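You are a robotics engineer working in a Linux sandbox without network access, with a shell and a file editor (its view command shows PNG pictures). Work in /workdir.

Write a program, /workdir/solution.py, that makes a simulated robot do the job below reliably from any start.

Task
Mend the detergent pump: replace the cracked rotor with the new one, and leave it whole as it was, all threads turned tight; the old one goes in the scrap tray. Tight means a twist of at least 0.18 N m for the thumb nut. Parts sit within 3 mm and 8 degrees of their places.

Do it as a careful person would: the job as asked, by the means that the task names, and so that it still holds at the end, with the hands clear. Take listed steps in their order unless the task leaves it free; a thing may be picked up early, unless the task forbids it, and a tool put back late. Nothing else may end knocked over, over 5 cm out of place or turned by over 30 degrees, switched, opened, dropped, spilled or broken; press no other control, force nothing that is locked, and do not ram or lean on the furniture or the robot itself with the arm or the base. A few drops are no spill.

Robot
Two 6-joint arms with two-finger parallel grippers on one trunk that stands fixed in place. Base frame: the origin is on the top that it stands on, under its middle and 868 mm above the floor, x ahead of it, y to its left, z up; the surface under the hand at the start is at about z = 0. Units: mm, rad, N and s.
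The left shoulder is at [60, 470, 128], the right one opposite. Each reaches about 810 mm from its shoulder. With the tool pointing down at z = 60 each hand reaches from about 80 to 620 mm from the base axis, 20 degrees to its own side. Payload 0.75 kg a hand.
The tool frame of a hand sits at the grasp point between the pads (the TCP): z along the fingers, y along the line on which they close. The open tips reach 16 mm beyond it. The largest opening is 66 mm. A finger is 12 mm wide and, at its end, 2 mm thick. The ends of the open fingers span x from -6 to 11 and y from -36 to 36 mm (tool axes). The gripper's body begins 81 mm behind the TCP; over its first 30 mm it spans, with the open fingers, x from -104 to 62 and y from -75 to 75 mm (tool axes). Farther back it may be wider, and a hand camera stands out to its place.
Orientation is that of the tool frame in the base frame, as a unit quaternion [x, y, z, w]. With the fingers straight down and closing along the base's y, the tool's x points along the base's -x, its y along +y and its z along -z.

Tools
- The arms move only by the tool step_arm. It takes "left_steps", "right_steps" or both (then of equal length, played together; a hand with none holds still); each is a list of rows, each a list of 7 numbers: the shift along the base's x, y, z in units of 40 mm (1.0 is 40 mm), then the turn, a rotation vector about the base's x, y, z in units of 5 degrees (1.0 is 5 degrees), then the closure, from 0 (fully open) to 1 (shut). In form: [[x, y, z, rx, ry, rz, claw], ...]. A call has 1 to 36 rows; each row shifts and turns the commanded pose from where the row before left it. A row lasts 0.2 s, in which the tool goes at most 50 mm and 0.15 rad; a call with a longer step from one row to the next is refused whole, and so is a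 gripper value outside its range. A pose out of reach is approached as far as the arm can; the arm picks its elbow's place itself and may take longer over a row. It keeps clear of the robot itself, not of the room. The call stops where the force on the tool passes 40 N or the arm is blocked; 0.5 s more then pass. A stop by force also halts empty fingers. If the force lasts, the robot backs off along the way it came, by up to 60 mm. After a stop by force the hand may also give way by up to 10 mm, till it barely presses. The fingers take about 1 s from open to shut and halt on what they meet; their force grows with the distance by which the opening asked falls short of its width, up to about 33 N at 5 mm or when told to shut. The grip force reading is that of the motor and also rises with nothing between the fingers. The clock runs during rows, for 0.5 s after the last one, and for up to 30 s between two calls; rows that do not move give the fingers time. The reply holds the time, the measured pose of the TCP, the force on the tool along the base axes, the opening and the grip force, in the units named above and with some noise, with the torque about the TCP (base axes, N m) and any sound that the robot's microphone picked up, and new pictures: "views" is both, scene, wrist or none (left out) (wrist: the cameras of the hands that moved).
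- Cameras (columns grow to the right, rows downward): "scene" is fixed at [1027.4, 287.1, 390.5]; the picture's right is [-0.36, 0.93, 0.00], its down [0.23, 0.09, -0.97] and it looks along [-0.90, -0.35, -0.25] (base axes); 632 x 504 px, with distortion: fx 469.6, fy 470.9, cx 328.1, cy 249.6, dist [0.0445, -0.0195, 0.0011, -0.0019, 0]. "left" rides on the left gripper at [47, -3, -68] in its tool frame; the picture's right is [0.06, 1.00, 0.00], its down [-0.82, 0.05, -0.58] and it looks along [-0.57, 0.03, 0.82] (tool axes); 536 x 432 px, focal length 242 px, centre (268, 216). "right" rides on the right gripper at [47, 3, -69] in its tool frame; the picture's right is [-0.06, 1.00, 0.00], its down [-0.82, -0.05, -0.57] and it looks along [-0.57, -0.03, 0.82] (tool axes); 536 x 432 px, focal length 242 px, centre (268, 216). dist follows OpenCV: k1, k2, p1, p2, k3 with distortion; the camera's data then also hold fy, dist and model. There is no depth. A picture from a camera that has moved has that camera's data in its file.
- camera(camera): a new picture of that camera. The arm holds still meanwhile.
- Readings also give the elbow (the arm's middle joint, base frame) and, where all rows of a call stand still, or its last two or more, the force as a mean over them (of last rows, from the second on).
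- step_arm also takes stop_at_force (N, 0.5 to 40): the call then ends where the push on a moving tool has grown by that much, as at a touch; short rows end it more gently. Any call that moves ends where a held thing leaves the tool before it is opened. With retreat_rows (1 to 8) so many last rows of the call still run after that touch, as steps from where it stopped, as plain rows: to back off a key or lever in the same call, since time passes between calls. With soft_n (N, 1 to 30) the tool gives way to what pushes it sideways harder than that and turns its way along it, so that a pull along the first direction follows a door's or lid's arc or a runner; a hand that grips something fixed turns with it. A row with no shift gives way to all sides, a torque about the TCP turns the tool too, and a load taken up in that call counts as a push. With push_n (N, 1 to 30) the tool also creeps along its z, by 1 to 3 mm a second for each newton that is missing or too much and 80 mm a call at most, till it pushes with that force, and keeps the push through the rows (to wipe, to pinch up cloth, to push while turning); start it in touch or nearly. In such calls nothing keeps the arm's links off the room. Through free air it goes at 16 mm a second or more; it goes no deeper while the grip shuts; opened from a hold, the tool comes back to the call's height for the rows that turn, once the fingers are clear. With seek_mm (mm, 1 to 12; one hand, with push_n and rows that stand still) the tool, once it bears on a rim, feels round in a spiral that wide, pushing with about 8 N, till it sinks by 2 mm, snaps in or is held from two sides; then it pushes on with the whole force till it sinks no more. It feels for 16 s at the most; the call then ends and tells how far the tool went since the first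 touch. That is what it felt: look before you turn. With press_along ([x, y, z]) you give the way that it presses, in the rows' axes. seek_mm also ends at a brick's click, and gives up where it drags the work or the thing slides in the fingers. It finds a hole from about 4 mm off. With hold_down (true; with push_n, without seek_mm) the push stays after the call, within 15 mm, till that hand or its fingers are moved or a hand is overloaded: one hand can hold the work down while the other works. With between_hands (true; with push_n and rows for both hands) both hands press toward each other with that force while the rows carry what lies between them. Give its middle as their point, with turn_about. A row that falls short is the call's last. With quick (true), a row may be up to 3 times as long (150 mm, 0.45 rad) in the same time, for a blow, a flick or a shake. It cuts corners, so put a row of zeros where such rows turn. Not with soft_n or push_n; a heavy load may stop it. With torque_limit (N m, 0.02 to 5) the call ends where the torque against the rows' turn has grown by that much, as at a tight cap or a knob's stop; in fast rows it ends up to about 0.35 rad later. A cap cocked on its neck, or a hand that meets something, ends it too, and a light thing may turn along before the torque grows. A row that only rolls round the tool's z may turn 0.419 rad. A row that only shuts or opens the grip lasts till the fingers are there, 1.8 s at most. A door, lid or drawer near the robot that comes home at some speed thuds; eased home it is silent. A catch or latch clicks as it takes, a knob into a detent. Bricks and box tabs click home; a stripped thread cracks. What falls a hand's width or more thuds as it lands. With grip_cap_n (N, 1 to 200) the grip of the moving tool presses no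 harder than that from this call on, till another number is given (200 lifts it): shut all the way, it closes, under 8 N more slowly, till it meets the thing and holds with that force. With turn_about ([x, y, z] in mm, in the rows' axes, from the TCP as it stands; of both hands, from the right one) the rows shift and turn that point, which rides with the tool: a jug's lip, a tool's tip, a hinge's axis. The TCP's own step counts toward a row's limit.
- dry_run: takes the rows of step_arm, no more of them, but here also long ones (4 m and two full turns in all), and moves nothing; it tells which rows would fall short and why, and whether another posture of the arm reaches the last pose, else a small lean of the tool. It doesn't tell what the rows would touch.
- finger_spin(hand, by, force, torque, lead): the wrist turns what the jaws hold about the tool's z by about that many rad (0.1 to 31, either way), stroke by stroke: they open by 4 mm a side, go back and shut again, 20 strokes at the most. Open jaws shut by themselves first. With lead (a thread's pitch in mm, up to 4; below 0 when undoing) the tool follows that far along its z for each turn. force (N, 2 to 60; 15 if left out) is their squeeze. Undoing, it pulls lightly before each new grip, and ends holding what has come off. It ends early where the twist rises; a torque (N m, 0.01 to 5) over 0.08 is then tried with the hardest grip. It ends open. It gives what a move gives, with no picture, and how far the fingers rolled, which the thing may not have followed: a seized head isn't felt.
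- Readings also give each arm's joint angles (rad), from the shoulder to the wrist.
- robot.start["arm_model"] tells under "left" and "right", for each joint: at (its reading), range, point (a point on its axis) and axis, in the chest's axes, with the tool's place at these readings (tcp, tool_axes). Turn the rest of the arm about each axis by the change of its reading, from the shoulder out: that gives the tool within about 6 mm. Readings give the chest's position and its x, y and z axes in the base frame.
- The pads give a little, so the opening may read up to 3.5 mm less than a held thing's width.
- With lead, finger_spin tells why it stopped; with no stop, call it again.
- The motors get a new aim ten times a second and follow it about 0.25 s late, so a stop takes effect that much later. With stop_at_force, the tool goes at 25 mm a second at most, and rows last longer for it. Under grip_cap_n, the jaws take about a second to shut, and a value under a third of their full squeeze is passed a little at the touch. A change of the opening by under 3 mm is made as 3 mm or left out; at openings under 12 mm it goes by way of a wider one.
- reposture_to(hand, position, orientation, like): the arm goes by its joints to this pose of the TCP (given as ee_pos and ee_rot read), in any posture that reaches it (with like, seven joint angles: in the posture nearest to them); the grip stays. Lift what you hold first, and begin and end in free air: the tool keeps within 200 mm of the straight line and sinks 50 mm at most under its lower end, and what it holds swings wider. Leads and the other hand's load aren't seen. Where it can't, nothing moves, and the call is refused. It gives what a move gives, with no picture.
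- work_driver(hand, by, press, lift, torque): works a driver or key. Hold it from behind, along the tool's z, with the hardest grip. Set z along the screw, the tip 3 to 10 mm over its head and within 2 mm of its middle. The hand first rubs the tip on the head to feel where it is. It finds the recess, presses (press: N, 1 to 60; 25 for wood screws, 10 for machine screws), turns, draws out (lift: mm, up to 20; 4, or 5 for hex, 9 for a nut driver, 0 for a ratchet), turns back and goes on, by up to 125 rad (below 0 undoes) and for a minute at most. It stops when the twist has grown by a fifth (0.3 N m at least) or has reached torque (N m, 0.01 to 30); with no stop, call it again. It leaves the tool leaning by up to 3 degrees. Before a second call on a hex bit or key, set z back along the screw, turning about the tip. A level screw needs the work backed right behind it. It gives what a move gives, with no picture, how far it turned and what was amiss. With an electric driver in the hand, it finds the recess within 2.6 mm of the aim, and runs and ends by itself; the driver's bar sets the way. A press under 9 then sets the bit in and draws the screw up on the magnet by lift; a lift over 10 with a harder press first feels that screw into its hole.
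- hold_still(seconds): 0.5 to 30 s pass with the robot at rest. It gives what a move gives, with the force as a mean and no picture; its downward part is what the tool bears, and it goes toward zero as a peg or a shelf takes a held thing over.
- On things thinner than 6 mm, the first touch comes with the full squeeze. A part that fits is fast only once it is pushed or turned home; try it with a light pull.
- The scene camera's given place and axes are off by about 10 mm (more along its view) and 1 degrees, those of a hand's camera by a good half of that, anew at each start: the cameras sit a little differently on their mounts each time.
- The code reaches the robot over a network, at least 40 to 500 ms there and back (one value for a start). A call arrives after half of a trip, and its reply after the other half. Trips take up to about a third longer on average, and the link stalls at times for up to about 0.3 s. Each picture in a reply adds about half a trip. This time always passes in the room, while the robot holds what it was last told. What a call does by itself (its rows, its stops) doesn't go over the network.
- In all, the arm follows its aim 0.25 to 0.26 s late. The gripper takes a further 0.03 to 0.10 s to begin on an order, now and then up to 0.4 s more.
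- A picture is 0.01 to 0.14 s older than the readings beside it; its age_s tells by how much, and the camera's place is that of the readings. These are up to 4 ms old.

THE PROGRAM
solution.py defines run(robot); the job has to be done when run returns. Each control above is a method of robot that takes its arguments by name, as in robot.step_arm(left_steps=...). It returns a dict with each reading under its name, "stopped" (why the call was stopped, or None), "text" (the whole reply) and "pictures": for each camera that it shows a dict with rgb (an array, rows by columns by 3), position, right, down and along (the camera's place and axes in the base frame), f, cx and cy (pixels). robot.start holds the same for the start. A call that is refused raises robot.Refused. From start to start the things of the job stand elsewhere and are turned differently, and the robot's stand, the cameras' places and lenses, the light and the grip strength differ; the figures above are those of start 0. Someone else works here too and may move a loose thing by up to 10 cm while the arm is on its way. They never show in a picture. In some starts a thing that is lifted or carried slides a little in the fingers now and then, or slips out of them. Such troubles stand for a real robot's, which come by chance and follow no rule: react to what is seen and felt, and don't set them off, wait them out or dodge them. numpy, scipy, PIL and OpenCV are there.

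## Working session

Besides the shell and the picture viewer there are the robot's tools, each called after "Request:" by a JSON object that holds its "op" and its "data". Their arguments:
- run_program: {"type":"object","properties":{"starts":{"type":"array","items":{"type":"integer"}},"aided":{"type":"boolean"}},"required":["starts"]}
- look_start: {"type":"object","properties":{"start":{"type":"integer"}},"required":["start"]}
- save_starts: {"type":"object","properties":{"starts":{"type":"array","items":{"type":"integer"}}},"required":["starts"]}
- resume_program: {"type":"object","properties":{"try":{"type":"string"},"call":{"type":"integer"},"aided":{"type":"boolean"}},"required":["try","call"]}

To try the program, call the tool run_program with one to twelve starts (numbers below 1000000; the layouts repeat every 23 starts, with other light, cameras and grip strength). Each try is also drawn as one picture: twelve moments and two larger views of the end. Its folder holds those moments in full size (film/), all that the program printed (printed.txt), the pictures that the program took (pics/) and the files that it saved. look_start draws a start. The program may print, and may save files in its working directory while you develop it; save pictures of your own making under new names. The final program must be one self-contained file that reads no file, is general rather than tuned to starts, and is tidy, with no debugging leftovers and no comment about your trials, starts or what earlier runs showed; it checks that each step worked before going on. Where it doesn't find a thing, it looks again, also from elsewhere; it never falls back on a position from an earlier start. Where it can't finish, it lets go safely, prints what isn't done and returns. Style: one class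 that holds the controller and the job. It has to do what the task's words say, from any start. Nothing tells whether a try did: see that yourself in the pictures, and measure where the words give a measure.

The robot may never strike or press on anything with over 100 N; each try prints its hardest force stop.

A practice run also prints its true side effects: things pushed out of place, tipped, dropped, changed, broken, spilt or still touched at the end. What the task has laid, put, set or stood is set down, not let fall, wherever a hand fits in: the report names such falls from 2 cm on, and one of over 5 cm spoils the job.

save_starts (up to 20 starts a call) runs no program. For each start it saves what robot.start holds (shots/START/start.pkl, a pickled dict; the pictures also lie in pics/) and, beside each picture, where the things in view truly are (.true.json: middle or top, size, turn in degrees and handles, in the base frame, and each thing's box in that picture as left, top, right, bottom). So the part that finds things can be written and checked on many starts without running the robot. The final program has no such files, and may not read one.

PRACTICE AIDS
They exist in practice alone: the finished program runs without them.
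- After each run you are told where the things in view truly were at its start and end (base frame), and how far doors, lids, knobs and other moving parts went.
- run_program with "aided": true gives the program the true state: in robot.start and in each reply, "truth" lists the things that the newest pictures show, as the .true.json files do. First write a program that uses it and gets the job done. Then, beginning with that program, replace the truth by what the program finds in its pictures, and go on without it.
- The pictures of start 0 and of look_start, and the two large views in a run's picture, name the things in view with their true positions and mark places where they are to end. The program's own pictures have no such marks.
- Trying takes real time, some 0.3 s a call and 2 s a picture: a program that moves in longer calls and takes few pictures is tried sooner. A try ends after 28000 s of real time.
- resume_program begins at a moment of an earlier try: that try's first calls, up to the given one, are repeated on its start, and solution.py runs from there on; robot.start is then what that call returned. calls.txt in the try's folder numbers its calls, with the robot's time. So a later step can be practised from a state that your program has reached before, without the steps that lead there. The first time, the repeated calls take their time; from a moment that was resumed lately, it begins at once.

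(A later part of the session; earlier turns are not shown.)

```bash
cd /workdir && cat dev/vis.py && cat dev/build.py
```

```text
import cv2
import numpy as np
from scipy.ndimage import gaussian_filter1d
from scipy.spatial.transform import Rotation


# ---------------------------------------------------------------- poses (4 x 4, mm)

def pose(position=(0, 0, 0), turn=(0, 0, 0)):
    frame = np.eye(4)
    frame[:3, :3] = cv2.Rodrigues(np.array(turn, float))[0]
    frame[:3, 3] = position
    return frame


def inverse(frame):
    return np.linalg.inv(frame)


def carried(frame, points):
    return np.asarray(points, float) @ frame[:3, :3].T + frame[:3, 3]


def nudged(frame, change):
    """Shifts a frame and turns it about its own origin, both in the parent's axes."""
    moved = pose(frame[:3, 3] + change[:3], change[3:6])
    moved[:3, :3] = moved[:3, :3] @ frame[:3, :3]
    return moved


def gap(frame, base):
    """The change with which nudged() takes base to frame."""
    turn = Rotation.from_matrix(frame[:3, :3] @ base[:3, :3].T).as_rotvec()
    return np.r_[frame[:3, 3] - base[:3, 3], turn]


def raised(frame, height):
    return pose((0, 0, height)) @ frame


def heading(frame):
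    """The yaw of a level thing or of a hand that points down."""
    return np.arctan2(-frame[0, 1], frame[1, 1])


def wrapped(angle, period=2 * np.pi):
    return (angle + period / 2) % period - period / 2


def hand_at(position, yaw):
    return pose(position, (0, 0, yaw)) @ pose(turn=(0, np.pi, 0))


# ---------------------------------------------------------------- shapes
# A shape is a list of convex parts (points, colour channels), from back to front.
# A part's outline is sought where its channels fall off outward; without channels it only hides.

def slab(size_x, size_y, corner, heights, centre=(0, 0)):
    angles = np.linspace(0, np.pi / 2, 11)
    arc = np.c_[np.cos(angles), np.sin(angles)] * corner + (size_x / 2 - corner, size_y / 2 - corner)
    ring = np.vstack([arc * signs for signs in ((1, 1), (1, -1), (-1, 1), (-1, -1))]) + centre
    return np.vstack([np.c_[ring, np.full(len(ring), z)] for z in heights])


def disc(radius, heights, centre=(0, 0)):
    return slab(2 * radius, 2 * radius, radius, heights, centre)


def rounded_box(size_x, size_y, height, edge):
    insets = [(edge * (1 - np.cos(a)), edge * (1 - np.sin(a))) for a in np.linspace(0, np.pi / 2, 5)]
    return np.vstack([slab(size_x - 2 * side, size_y - 2 * side, edge - side, (top, height - top))
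                      for side, top in insets])


def finger_shape(opening):
    parts = []
    for side in (-1, 1):
        tip = np.array([(9.05, side * (opening / 2 + 0.1), 16), (-1.65, side * (opening / 2 + 0.1), 16)])
        back = np.array([(0.19, side * 0.47, -1), (-0.365, side * 0.097, -1)])
        parts.append((np.vstack([tip, tip + 26 * back]), ('dark',)))
        parts.append((np.vstack([tip + 24 * back, tip + 62 * back]), ()))
    return parts


def rotor_shape(colour):
    return [(disc(6.1, (0.5, 10.2), (0, -16.05)), ('grey',)),
            (disc(6.1, (0.5, 10.2), (0, 16.05)), ('grey',)),
            (rounded_box(16.6, 28.4, 11.5, 0.8), (colour,)),
            (np.vstack([disc(7.05, (11.5, 27.3)), disc(6.4, (28,))]), (colour,))]


def placed(shape, position):
    return [(points + position, channels) for points, channels in shape]


def pump_shape(rotor, has_cover, nut_heights):
    parts = [(slab(24, 164, 1, (0, 3.1)), ('blue',)), (rounded_box(89.7, 119.7, 50.3, 4.2), ('blue',))]
    if not has_cover:
        parts.append((disc(27.85, (50.3, 63.7)), ('pale',)))
        parts += [(disc(6.85, (50.3, 64), (0, stud)), ('pale',)) for stud in STUDS.values()]
    parts += [(slab(30, 7, 1, (53, 60), (-28, side)), ()) for side in (-14, 14)]
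    if has_cover:
        parts += placed(COVER_SHAPE, (0, 0, COVER_SEAT))
    if rotor:
        knob = disc(7.05, (NUT_SEAT if has_cover else 61.5, 77.3))
        parts.append((np.vstack([knob, disc(6.4, (78,))]), (THINGS[rotor]['colour'],)))
    else:
        parts.append((slab(7.45, 7.45, 0.7, (60.7,)), ('bright',)))
    for nut, stud in STUDS.items():
        if nut in nut_heights:
            parts += placed(NUT_SHAPE[1:], (0, stud, NUT_SEAT + nut_heights[nut]))
        else:
            parts += [(disc(3, (64, 80), (0, stud)), ()), (disc(2.1, (82.1,), (0, stud)), ('bright',))]
    return parts


STUDS = {'first nut': -42, 'second nut': 42}
ROTOR_SEAT, COVER_SEAT, NUT_SEAT, TRAY_FLOOR = 50, 64, 74, 4
NUT_SHAPE = [(disc(7.5, (0, 7)), ('dark',)),
             (np.vstack([disc(12.3, (7.5, 14.1)), disc(10.75, (16,))]), ('dark',)),
             (disc(3.37, (16,)), ('hole',))]
COVER_SHAPE = [(slab(56, 110, 12.4, (10,)), ('pale', 'cyan'))]
TRAY_SHAPE = [(slab(100, 80, 7, (0, 25)), ('red',))]

# size: of the bounding box; period: after which yaw it looks the same; colour: how its pixels are told;
# width: between the fingers; opening: of the fingers around it; base: its foot in the tool frame.
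NUT = {'shape': NUT_SHAPE, 'size': (26, 26, 16), 'period': 0, 'colour': 'black',
       'width': 25, 'opening': 44, 'base': (0, 0, 20)}
ROTOR = {'size': (17, 44, 28), 'period': np.pi, 'width': 14, 'opening': 30, 'base': (2.5, 0, 31)}
THINGS = {
    'first nut': NUT,
    'second nut': NUT,
    'cover': {'shape': COVER_SHAPE, 'size': (56, 110, 10), 'period': np.pi, 'colour': 'misty',
              'width': 56, 'opening': 66, 'base': (3, 0, 17.5)},
    'old rotor': {**ROTOR, 'shape': rotor_shape('orange'), 'colour': 'orange'},
    'new rotor': {**ROTOR, 'shape': rotor_shape('green'), 'colour': 'green'},
    'tray': {'shape': TRAY_SHAPE, 'size': (100, 80, 25), 'period': np.pi, 'colour': 'red'},
}


# ---------------------------------------------------------------- pictures

def colour_gains(rgb):
    """The factors that make the bare table grey."""
    pixels = rgb[:200:4, ::4].reshape(-1, 3).astype(np.float32)
    plain = (pixels.min(1) > 0.65 * pixels.max(1)) & (pixels.min(1) > 70) & (pixels.max(1) < 245)
    if plain.sum() < 100:
        return np.ones(3, np.float32)
    return 1 / np.median(pixels[plain] / pixels[plain].mean(1, keepdims=True), 0)


def make_view(picture, gains):
    """A picture's lens and its colour channels."""
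    red, green, blue = cv2.split(picture['rgb'].astype(np.float32) * gains)
    grey = (red + green + blue) / 3
    return {'focal': picture['f'], 'centre': np.array([picture['cx'], picture['cy']]) - 0.5,
            'size': np.array(grey.shape[::-1]), 'rgb': cv2.GaussianBlur(cv2.merge([red, green, blue]), (0, 0), 1),
            'bright': grey, 'dark': -grey, 'hole': -grey, 'grey': -green, 'blue': -red, 'cyan': -red,
            'pale': red - blue, 'orange': green - blue, 'green': green - (red + blue) / 2, 'red': red - green,
            'blueness': (blue - red) / (blue + red + 20)}


def colour_mask(view, colour):
    red, green, blue = cv2.split(view['rgb'] + 10)
    most, least = view['rgb'].max(2) + 10, view['rgb'].min(2) + 10
    table = np.percentile(most[:200], 65)
    if colour == 'blue':
        return (blue > 1.5 * red) & (blue > 1.15 * green)
    if colour == 'green':
        return (green > 1.22 * red) & (green > 1.15 * blue)
    if colour == 'red':
        return (red > 1.7 * green) & (green < 1.25 * blue)
    if colour == 'orange':
        return (red > 1.15 * green) & (green > 1.2 * blue)
    if colour == 'black':
        return (most < 0.52 * table) & (least > 0.75 * most)
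    if colour == 'misty':
        return (blue > 1.07 * red) & (blue < 1.4 * red) & (green > 1.04 * red) & (most > 0.45 * table)
    smooth = cv2.GaussianBlur(view['bright'], (0, 0), 1.5)
    return (least > 0.8 * most) & (most > 0.4 * table) & (np.hypot(*np.gradient(smooth)) < 6)


def blobs(view, mask):
    """The pixels of each patch of a mask that the hand doesn't hide."""
    mask = mask.astype(np.uint8)
    for polygon in view['hidden']:
        cv2.fillConvexPoly(mask, np.round(polygon).astype(np.int32), 0)
    count, labels, stats, _ = cv2.connectedComponentsWithStats(cv2.morphologyEx(mask, cv2.MORPH_OPEN, np.ones((3, 3))))
    return [np.argwhere(labels == label)[:, ::-1] for label in range(1, count) if stats[label, cv2.CC_STAT_AREA] > 25]


def on_level(view, pixels, height):
    """Where the rays through these pixels meet a level plane."""
    rays = np.c_[(pixels - view['centre']) / view['focal'], np.ones(len(pixels))] @ view['camera'][:3, :3].T
    eye = view['camera'][:3, 3]
    return eye + rays * (height - eye[2]) / np.minimum(rays[:, 2:], -0.05)


def patch_of(view, pixels, height):
    """A blob laid on a level plane: a frame at its middle with y along it, its breadth and its length."""
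    middle, sides, angle = cv2.minAreaRect(on_level(view, pixels, height)[:, :2].astype(np.float32))
    yaw = np.radians(angle) + (np.pi / 2 if sides[0] > sides[1] else 0)
    return pose((*middle, 0), (0, 0, wrapped(yaw, np.pi))), min(sides), max(sides)


def project(view, points):
    return view['centre'] + view['focal'] * points[:, :2] / np.maximum(points[:, 2:], 5)


def hull(pixels):
    """The indices of the convex hull, ordered so that outward() points out of it."""
    return cv2.convexHull(pixels.astype(np.float32), returnPoints=False)[:, 0]


def outward(polygon):
    sides = np.roll(polygon, -1, 0) - polygon
    lengths = np.linalg.norm(sides, axis=1) + 1e-9
    return np.c_[sides[:, 1], -sides[:, 0]] / lengths[:, None], lengths


def silhouettes(view, shape, frame):
    """The polygon of each part of a shape whose frame is given in the camera's."""
    pixels = [project(view, carried(frame, points)) for points, _ in shape]
    return [part[hull(part)] for part in pixels]


def covered(polygon, pixels, margin=1.5):
    normals, _ = outward(polygon)
    return (pixels @ normals.T - (polygon * normals).sum(1) < margin).all(1)


def outline(view, points, frame):
    """Samples along a part's outline: its own points, their pixels and their outward normals."""
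    seen = carried(frame, points)
    order = hull(project(view, seen))
    normals, lengths = outward(project(view, seen[order]))
    ends = np.cumsum(lengths)
    count = int(np.clip(ends[-1] / 4, 12, 150))
    along = (np.arange(count) + 0.5) * ends[-1] / count
    side = np.searchsorted(ends, along)
    first, second = points[order[side]], points[np.roll(order, -1)[side]]
    samples = second + (first - second) * ((ends[side] - along) / lengths[side])[:, None]
    seen = carried(frame, samples)
    pixels = project(view, seen)
    shown = (seen[:, 2] > 20) & (pixels > 3).all(1) & (pixels < view['size'] - 4).all(1)
    return samples[shown], pixels[shown], normals[side][shown]


def find_edges(view, channels, pixels, normals, reach):
    """The best edge within reach pixels along each normal, and whether there is one."""
    steps = np.arange(-reach - 3, reach + 3.01, 0.5)
    grid = (pixels[:, None] + normals[:, None] * steps[:, None]).astype(np.float32)

    def profile(name):
        return cv2.remap(view[name], grid[..., 0], grid[..., 1], cv2.INTER_LINEAR, None, cv2.BORDER_REPLICATE)

    fall = np.max([-2 * gaussian_filter1d(profile(name), 1.6, order=1) for name in channels], 0)
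    inner = fall[:, 6:-6]
    peak = (inner >= fall[:, 5:-7]) & (inner > fall[:, 7:-5]) & (inner > 2.5)
    if channels == ('blue',):
        blueness = profile('blueness')
        peak &= (blueness[:, :-12] > 0.17) & (blueness[:, 12:] < 0.08)
    merit = peak * np.sqrt(np.abs(inner)) * np.exp(-0.5 * (steps[6:-6] / reach) ** 2)
    best = merit.argmax(1) + 6
    before, top, after = (fall[np.arange(len(pixels)), best + k] for k in (-1, 0, 1))
    offset = steps[best] + 0.25 * np.clip((before - after) / np.minimum(before - 2 * top + after, -1e-6), -1, 1)
    return pixels + normals * offset[:, None], merit.max(1) > 0


def match_shape(view, shape, frame, hidden, reach):
    """Pairs the visible outline of a shape with edges in the picture."""
    polygons = silhouettes(view, shape, frame)
    pairs, visible = [np.zeros((0, 7))], 0
    for index, (points, channels) in enumerate(shape):
        if not channels:
            continue
        samples, pixels, normals = outline(view, points, frame)
        free = np.ones(len(pixels), bool)
        for polygon in hidden + [polygons[other] for other, part in enumerate(shape)
                                 if other > index or (other < index and part[1] == channels)]:
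            free &= ~covered(polygon, pixels)
        if free.any():
            edges, found = find_edges(view, channels, pixels[free], normals[free], reach)
            pairs.append(np.c_[samples[free], edges, normals[free]][found])
            visible += free.sum()
    pairs = np.vstack(pairs)
    return pairs[:, :3], pairs[:, 3:5], pairs[:, 5:], visible


def fit_shape(view, shape, frame_of, prior, covariance, reaches, hidden=(), start=None):
    """Fits the numbers from which frame_of() makes a shape's frame in the camera's.

    Returns them, their covariance, the number of outline samples that lie on edges, and their share.
    """
    numbers = np.array(prior if start is None else start, float)
    weight = np.linalg.inv(covariance)
    for reach in reaches:
        frame = frame_of(numbers)
        chain = np.array([gap(frame_of(numbers + step), frame) for step in np.eye(len(numbers)) * 1e-4]).T / 1e-4
        samples, edges, normals, visible = match_shape(view, shape, frame, list(hidden), reach)
        for scale in reach / np.array([2, 3, 4, 5]):
            frame = frame_of(numbers)
            seen = carried(frame, samples)
            miss = ((project(view, seen) - edges) * normals).sum(1)
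            depth = np.maximum(seen[:, 2:], 5)
            slope = np.c_[normals, -(normals * seen[:, :2]).sum(1) / depth[:, 0]] * view['focal'] / depth
            jacobian = np.c_[slope, np.cross(seen - frame[:3, 3], slope)] @ chain
            trust = 1 / (1 + (miss / max(scale, 0.8)) ** 2) ** 2
            normal = jacobian.T @ (jacobian * trust[:, None]) + weight
            numbers = numbers - np.linalg.solve(normal, jacobian.T @ (trust * miss) + weight @ (numbers - prior))
    good = int((np.abs(miss) < 1.2).sum())
    view['debug'] = view.get('debug', [])[-400:] + [(shape, frame, list(hidden), samples, edges, normals, miss)]  #D
    return numbers, np.linalg.inv(normal), good, good / max(visible, 1)
"""build.py [final] | build.py resume RUN CALL [code-file]"""
import sys,re,pickle,base64
final=len(sys.argv)>1 and sys.argv[1]=='final'
out=[]
for l in (open('/workdir/dev/vis.py').read()+open('/workdir/dev/job.py').read()).split('\n'):
    if l.endswith('#D'):
        if not final: out.append(l)
    elif l.endswith('#R'):
        if final: out.append(l[:-2].rstrip())
    else: out.append(l)
s='\n'.join(out)
if final:
    s=re.sub(r'\n\n\n(    [#d])',r'\n\n\1',s)
else: open('/workdir/dev/sol.py','w').write(s)
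if len(sys.argv)>1 and sys.argv[1]=='resume':
    snap=pickle.load(open(f'/workdir/runs/{sys.argv[2]}/log.pkl','rb'))['snaps'][int(sys.argv[3])]
    s=s.replace("RESUME = None","RESUME = "+repr(base64.b64encode(pickle.dumps(snap))))
    if len(sys.argv)>4:
        code=''.join('        '+l+'\n' for l in open(sys.argv[4]).read().split('\n'))
        s=s.replace("        job.work(getattr(job, 'step_index', 0))  #D\n",code)
open('/workdir/solution.py','w').write(s)
```

```bash
cd /workdir && sed -n 280,585p dev/job.py
```

```text
            self.claw = claw
            self.drive(self.rest, grip_cap_n=force)
            self.drive(self.rest)
            self.note('    fingers', opening, '->', self.reading['left_width'], self.reading['left_finger_force'])  #D

    def rise(self, height):
        if height > 3:
            self.move(self.within_reach(raised(self.hand(), height)), tolerance=10, pace=20)

    def travel(self, target, tolerance=8.0):
        """Goes to the target over the top of the pump, unless it is close by; large rolls are made off the trunk."""
        level = CRUISE + (16 if self.held is None else max(16, self.hold[2, 3]))
        way = gap(target, self.hand())
        pace = 35 if self.held is None else 22
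        if np.linalg.norm(way[:2]) > 12 or np.linalg.norm(way[3:]) > 0.25:
            self.rise(level - self.hand()[2, 3])
            shortfall = 175 - apart(self.hand(), pose())
            if shortfall > 0 and abs(self.joints_for(target)[5] - self.joints[5]) > 0.3:
                away = self.hand()[:2, 3] / apart(self.hand(), pose())
                self.move(self.within_reach(pose((*away * shortfall, 0)) @ self.hand()), 15, pace)
            if target[2, 3] < level:
                self.move(self.within_reach(raised(target, level - target[2, 3])), pace=pace)
        self.move(target, tolerance, pace)

    # ------------------------------------------------------------ seeing

    def forget(self):
        """Starts the filter afresh."""
        self.state = np.zeros(21)
        self.doubt = spread(*LOCAL_SIGMA, 0.1, 0.1, 3, *[0.06] * 3, 7, 7, 9, *[0.012] * 3, 50, 50, 1)
        self.camera_known = self.pump_known = False

    def look(self, reaches=(8, 5, 3, 2)):
        """A picture from the hand's camera; the held thing and the pump in it update their estimates."""
        self.drive(self.rest, views='wrist')
        picture = self.reading['pictures']['left']
        if self.gains is None:
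            self.gains = colour_gains(picture['rgb'])
        view = make_view(picture, self.gains)
        fingers = finger_shape(self.reading['left_width'])
        if not self.camera_known:
            self.calibrate_camera(view, fingers)
        view['hidden'] = silhouettes(view, fingers, inverse(self.mount()))
        self.log[-1].update(held=self.held, hold=self.hold, state=self.state.copy(), doubt=self.doubt.copy(), flags=(self.rotor, self.has_cover, dict(self.nuts_on)), loose=dict(self.loose))  #D
        if self.held:
            self.check_hold(view)
        way = gap(self.read_pose(), self.last_look)
        kept = 0.95 * np.exp(-np.linalg.norm(way * (1, 1, 1, 20, 20, 20)) / 120)
        self.state[LOCAL] *= kept
        self.doubt[LOCAL] *= kept
        self.doubt[:, LOCAL] *= kept
        self.doubt[LOCAL, LOCAL] += (1 - kept ** 2) * spread(*LOCAL_SIGMA)
        self.last_look = self.read_pose()
        view['pump seen'] = self.pump_known and self.track_pump(view, reaches)
        view['camera'] = self.hand() @ self.mount()
        self.log[-1].update(state_after=self.state.copy(), hold_after=self.hold)  #D
        return view

    def calibrate_camera(self, view, fingers):
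        """Finds from the fingers' outlines how the camera sits on its mount."""
        def frame_of(state):
            return inverse(nudged(self.given_mount, state[MOUNT]))

        fits = []
        for shift in ((0, 0), (6, 6), (6, -6), (-6, 6), (-6, -6)):
            start = self.state.copy()
            start[MOUNT][:2] = shift
            fits.append(fit_shape(view, fingers, frame_of, self.state, self.doubt, (30, 20, 12, 6, 3, 2), start=start))
        state, doubt, _, share = max(fits, key=lambda fit: fit[2])
        self.note('camera', state[MOUNT][:3], np.degrees(state[MOUNT][3:]), share)  #D
        if share > 0.8:
            self.state, self.doubt, self.camera_known = state, doubt, True

    def fit_pump(self, view, state, reaches):
        read = self.read_pose()

        def frame_of(state):
            camera = nudged(read, hand_error(state)) @ nudged(self.given_mount, state[MOUNT])
            return inverse(camera) @ pose((*state[PUMP][:2], 0), (0, 0, state[PUMP][2]))

        shape = pump_shape(self.rotor, self.has_cover, self.nuts_on)
        return fit_shape(view, shape, frame_of, state, self.doubt, reaches, view['hidden'])

    def track_pump(self, view, reaches):
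        """Corrects the estimate of the hand's pose by the pump's outlines; tells whether they were seen."""
        state, doubt, good, share = self.fit_pump(view, self.state, reaches)
        self.note('    pump', good, share, 'err', hand_error(state)[:3], np.degrees(hand_error(state)[3:6]), 'hand', self.show(nudged(self.read_pose(), hand_error(state))))  #D
        if good < 35 or share < 0.5:
            return False
        self.state, self.doubt = state, doubt
        return True

    def spot_pump(self, view):
        """Looks for the pump anywhere in a picture, starting from the rotor's knob that stands out of its cover."""
        fits = []
        for pixels in blobs(view, colour_mask(view, 'orange')):
            knob, breadth, length = patch_of(view, pixels, 77)
            if breadth > 7 and length < 28 and apart(knob, self.shoulder) < 620:
                for yaw in np.arange(-6, 6) * np.pi / 12:
                    state = self.state.copy()
                    state[PUMP] = *knob[:2, 3], yaw
                    fits.append(self.fit_pump(view, state, (14, 10, 8, 6, 4, 3, 2)))
        self.note('spot', [(f[2], round(float(f[3]), 2)) for f in fits])  #D
        fits = [fit for fit in fits if fit[2] > 80 and fit[3] > 0.6]
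        if fits:
            self.state, self.doubt, _, _ = max(fits, key=lambda fit: fit[2])
        return bool(fits)

    def measure(self, view, name, guess, doubt, reaches=(10, 6, 3, 2), hidden=()):
        """Fits a thing's place near a guess; returns it with the count and the share of good outline samples."""
        to_camera = inverse(view['camera'])
        change, _, good, share = fit_shape(view, THINGS[name]['shape'], lambda change: to_camera @ nudged(guess, change),
                                           np.zeros(6), doubt, reaches, view['hidden'] + list(hidden))
        self.note('    measure', name, self.show(nudged(guess, change)), good, share)  #D
        return nudged(guess, change), good, share

    def remeasure(self, view, name):
        """Tells whether a loose thing is still about where it was, and notes its place."""
        free_yaw = 0.2 if THINGS[name]['period'] else 1e-3
        place, good, share = self.measure(view, name, self.loose[name], spread(8, 8, 1, 0.002, 0.002, free_yaw),
                                          (14, 9, 5, 3, 2), self.outlines(view))
        if good < 20 or share < 0.6:
            return False
        self.loose[name] = place
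        return True

    def outlines(self, view, names=()):
        """The polygons behind which the pump and these loose things hide the table."""
        to_camera = inverse(view['camera'])
        polygons = silhouettes(view, pump_shape(self.rotor, self.has_cover, self.nuts_on), to_camera @ self.pump())
        for name in names:
            polygons += silhouettes(view, THINGS[name]['shape'], to_camera @ self.loose[name])
        return polygons

    def detect(self, view, name):
        """For each patch that could be a thing of this name: how well it fits, and where; the surest first."""
        thing = THINGS[name]
        short, long = sorted(thing['size'][:2])
        found = []
        for pixels in blobs(view, colour_mask(view, thing['colour'])):
            patch, breadth, length = patch_of(view, pixels, thing['size'][2] / 2)
            distance = apart(patch, self.shoulder)
            if not (0.4 * short < breadth < short + 35 and 0.4 * long < length < long + 35 and 110 < distance < 740):
                continue
            turns = np.arange(0, np.pi - 0.1, np.pi / 4) if thing['period'] else (0,)
            doubt = spread(15, 15, 1, 0.002, 0.002, 0.5 if thing['period'] else 1e-3)
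            place, good, share = max((self.measure(view, name, patch @ pose(turn=(0, 0, turn)), doubt,
                                                   (16, 10, 6, 3, 2), self.outlines(view)) for turn in turns),
                                     key=lambda fit: fit[1])
            found.append((share, place) if good >= 15 and share > 0.65 else (0, patch))
        return sorted(found, key=lambda item: -item[0])

    def holds(self):
        return abs(self.reading['left_width'] - THINGS[self.held]['width']) < 4

    def check_hold(self, view):
        """Measures how the held thing sits in the fingers."""
        thing = THINGS[self.held]
        if not self.holds():
            raise RuntimeError(f'the {self.held} is not in the fingers')
        to_camera = inverse(self.mount())
        free_yaw = 0.05 if 'rotor' in self.held else 0.005
        fits = [fit_shape(view, thing['shape'], lambda change: to_camera @ nudged(self.hold, change), np.zeros(6),
                          spread(shift, 0.3, shift, 0.006, tilt, free_yaw), reaches, view['hidden'])
                for shift, tilt, reaches in ((0.6, 0.01, (4, 3, 2)), (4, 0.12, (20, 12, 7, 4, 3, 2)))]
        change, _, _, share = fits[0] if fits[0][2] > 0.8 * fits[1][2] else fits[1]
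        self.note('    hold', self.held, self.hold[:3, 3], [(f[2], round(f[3], 2), f[0][:3].round(1).tolist(), np.degrees(f[0][3:]).round(1).tolist()) for f in fits])  #D
        if share > 0.55:
            self.hold = nudged(self.hold, change)
        view['hidden'] = view['hidden'] + silhouettes(view, thing['shape'], to_camera @ self.hold)

    def is_bare(self, view, points):
        """Whether the picture shows nothing but the table and known things at these points."""
        pixels = project(view, carried(inverse(view['camera']), points))
        outline = pixels[hull(pixels)].astype(np.int32)
        region = cv2.fillConvexPoly(np.zeros(view['size'][::-1], np.uint8), outline, 1)
        for polygon in view['hidden'] + self.outlines(view, self.loose):
            corners = np.clip(np.round(polygon), -5000, 5000).astype(np.int32)
            cv2.fillConvexPoly(region, corners, 0)
            cv2.polylines(region, [corners], True, 0, 17)
        self.note('    bare', 100 * colour_mask(view, 'table')[region > 0].mean(), region.sum() / cv2.contourArea(outline))  #D
        return region.sum() > 0.5 * cv2.contourArea(outline) and colour_mask(view, 'table')[region > 0].mean() > 0.99

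    # ------------------------------------------------------------ knowing where things are

    def find_pump(self, targets):
        for target in targets:
            self.forget()
            self.travel(target, tolerance=20)
            view = self.look()
            if self.camera_known and self.spot_pump(view):
                self.pump_known = True
                return
        raise RuntimeError('the pump was not found')

    def survey(self):
        """Finds the pump, settles the camera's and the hand's errors on it, and finds the tray and the new rotor."""
        self.find_pump(self.lookouts())
        self.find_pump([self.viewpoint(self.pump(), height) for height in (185, 220)])
        seen = 0
        for turn, *position in SURVEY_VIEWS:
            above = pose(self.pump()[:3, 3], (0, 0, self.bearing(self.pump()) + turn))
            self.travel(self.within_reach(above @ hand_at(position, 0)))
            seen += self.look((16, 10, 6, 3, 2))['pump seen']
        if seen < len(SURVEY_VIEWS) - 1:
            raise RuntimeError('the pump was not seen well enough')
        self.doubt = spread(*LOCAL_SIGMA, *[1e-5] * 15)
        self.note('surveyed', self.state[PUMP][:2], np.degrees(self.state[PUMP][2]), 'mount', self.state[MOUNT][:3], np.degrees(self.state[MOUNT][3:]), 'const', self.state[CONSTANT][:3], np.degrees(self.state[CONSTANT][3:]))  #D
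        self.search('tray')
        self.search('new rotor')

    def obstacles(self, but=None):
        """Boxes around the pump, the arm's foot, the trunk, and the things that lie about."""
        top = NUT_SEAT + 17 if self.nuts_on else 83
        boxes = [(self.pump(), (90, 120, 50)), (self.pump(), (24, 164, 8)), (self.pump(), (56, 110, top)),
                 (self.shoulder, (190, 190, 20)), (self.shoulder, (110, 110, 200)),
                 (pose(), (96, 96, 50)), (pose(), (70, 70, 100)), (pose(), (50, 64, 600))]
        return boxes + [(place, THINGS[name]['size']) for name, place in self.loose.items() if name != but]

    def viewpoint(self, place, height=135):
        """A pose of the hand from which the camera looks down on a place."""
        target = self.outward(hand_at((*place[:2, 3], height), self.bearing(place)), 15 - 0.25 * (height - 135))
        shortfall = max(0, 125 - apart(target, pose()))
        return self.within_reach(pose((*target[:2, 3] / apart(target, pose()) * shortfall, 0)) @ target)

    def lookouts(self):
        return [self.shoulder @ pose(turn=(0, 0, np.radians(angle))) @ hand_at((radius, 0, 270), 0)
                for radius, angle in LOOKOUTS]

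    def search(self, name):
        """Finds a thing: from above its last place, then from ever farther away."""
        last = self.loose.get(name, self.pump())
        checked = [place for other, place in self.loose.items() if other != name and THINGS[other] is THINGS[name]]
        if not self.held:
            self.set_fingers(FULL_OPENING)
        for target in [self.viewpoint(last, 260)] + self.lookouts():
            self.travel(target, tolerance=20)
            for _, guess in self.detect(self.look(), name):
                if any(apart(guess, other) < 20 for other in checked):
                    continue
                self.travel(self.viewpoint(guess, 150))
                for share, place in self.detect(self.look(), name):
                    if share and not any(apart(place, other) < 20 for other in checked):
                        if abs(wrapped(heading(place) - heading(last))) > np.pi / 2:
                            place = place @ pose(turn=(0, 0, np.pi))
                        self.note('found', name, self.show(place))  #D
                        self.loose[name] = place
                        return
                checked.append(guess)
        raise RuntimeError(f'the {name} was not found')

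    def locate(self, name):
        """Looks afresh for a loose thing; returns its place."""
        self.travel(self.viewpoint(self.loose[name], 150))
        if not self.remeasure(self.look(), name):
            self.search(name)
        return self.loose[name]

    def free_spot(self, name):
        """A place near the pump where a thing can be set down and picked up again, seen to be empty."""
        boxes, refused = self.obstacles(), []
        spots = [self.pump() @ pose((x, y, 0), (0, 0, yaw)) for x in range(-180, 151, 15) for y in range(-240, 211, 15)
                 for yaw in ((0, np.pi / 2) if name == 'cover' else (0,))]
        for spot in sorted(spots, key=lambda spot: apart(spot, self.pump())):
            if not 190 < apart(spot, self.shoulder) < 480 or apart(spot, pose()) < 160:
                continue
            if clearance(carried(spot, footprint(name)), boxes + refused) < 32 or self.best_hold(name, spot)[1] < 14:
                continue
            self.travel(self.viewpoint(spot, 220), tolerance=20)
            if self.is_bare(self.look(), carried(spot, footprint(name, 34))):
                self.note('spot for', name, self.show(spot))  #D
                return spot
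            refused.append((spot, (1, 1, 1)))
            if len(refused) > 10:
                break
        raise RuntimeError(f'there is no room for the {name}')

    # ------------------------------------------------------------ handling

    def room_for(self, name, target, boxes):
        """The clearance of the open hand at a target; none if the arm can't get there."""
        if not self.reaches(target, ROLL_RANGE):
            return -np.inf
        return clearance(carried(target, hand_points(THINGS[name]['opening'])), boxes)

    def best_hold(self, name, place):
        """The hold on a thing that leaves the hand most room and faces the pump, and that room.

        The hand leans only where it can't get at the thing otherwise.
        """
        boxes, options = self.obstacles(but=name), []
        for lean in (0, 0.3, 0.55):
            for turn in np.arange(0, 2 * np.pi - 0.1, np.pi if name == 'cover' else np.pi / 6):
                hold = nominal_hold(name, turn, lean)
                target = place @ inverse(hold)
                room = self.room_for(name, target, boxes)
                toward = (self.pump()[:3, 3] - place[:3, 3]) @ -target[:3, 0]
                askew = abs(np.sin(turn)) if 'rotor' in name else 0
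                options.append((min(room, 15) - 6 * askew - 10 * lean + np.tanh(toward / 100), room, hold))
            _, room, hold = max(options, key=lambda option: option[0])
            if room > 5:
                break
        return hold, room

    def grip(self, name, place, hold, force=200, tolerance=1.2):
        """Comes down over a thing whose place is known, and closes the fingers on it."""
```

```bash
cd /workdir && python3 dev/build.py && python3 -c "import solution" && ls runs | tail -10; nproc
```

```text
012_start2
012_start4
012_start6
012_start9
013_start13
013_start2
013_start4
013_start6
013_start7
013_start9
2
```

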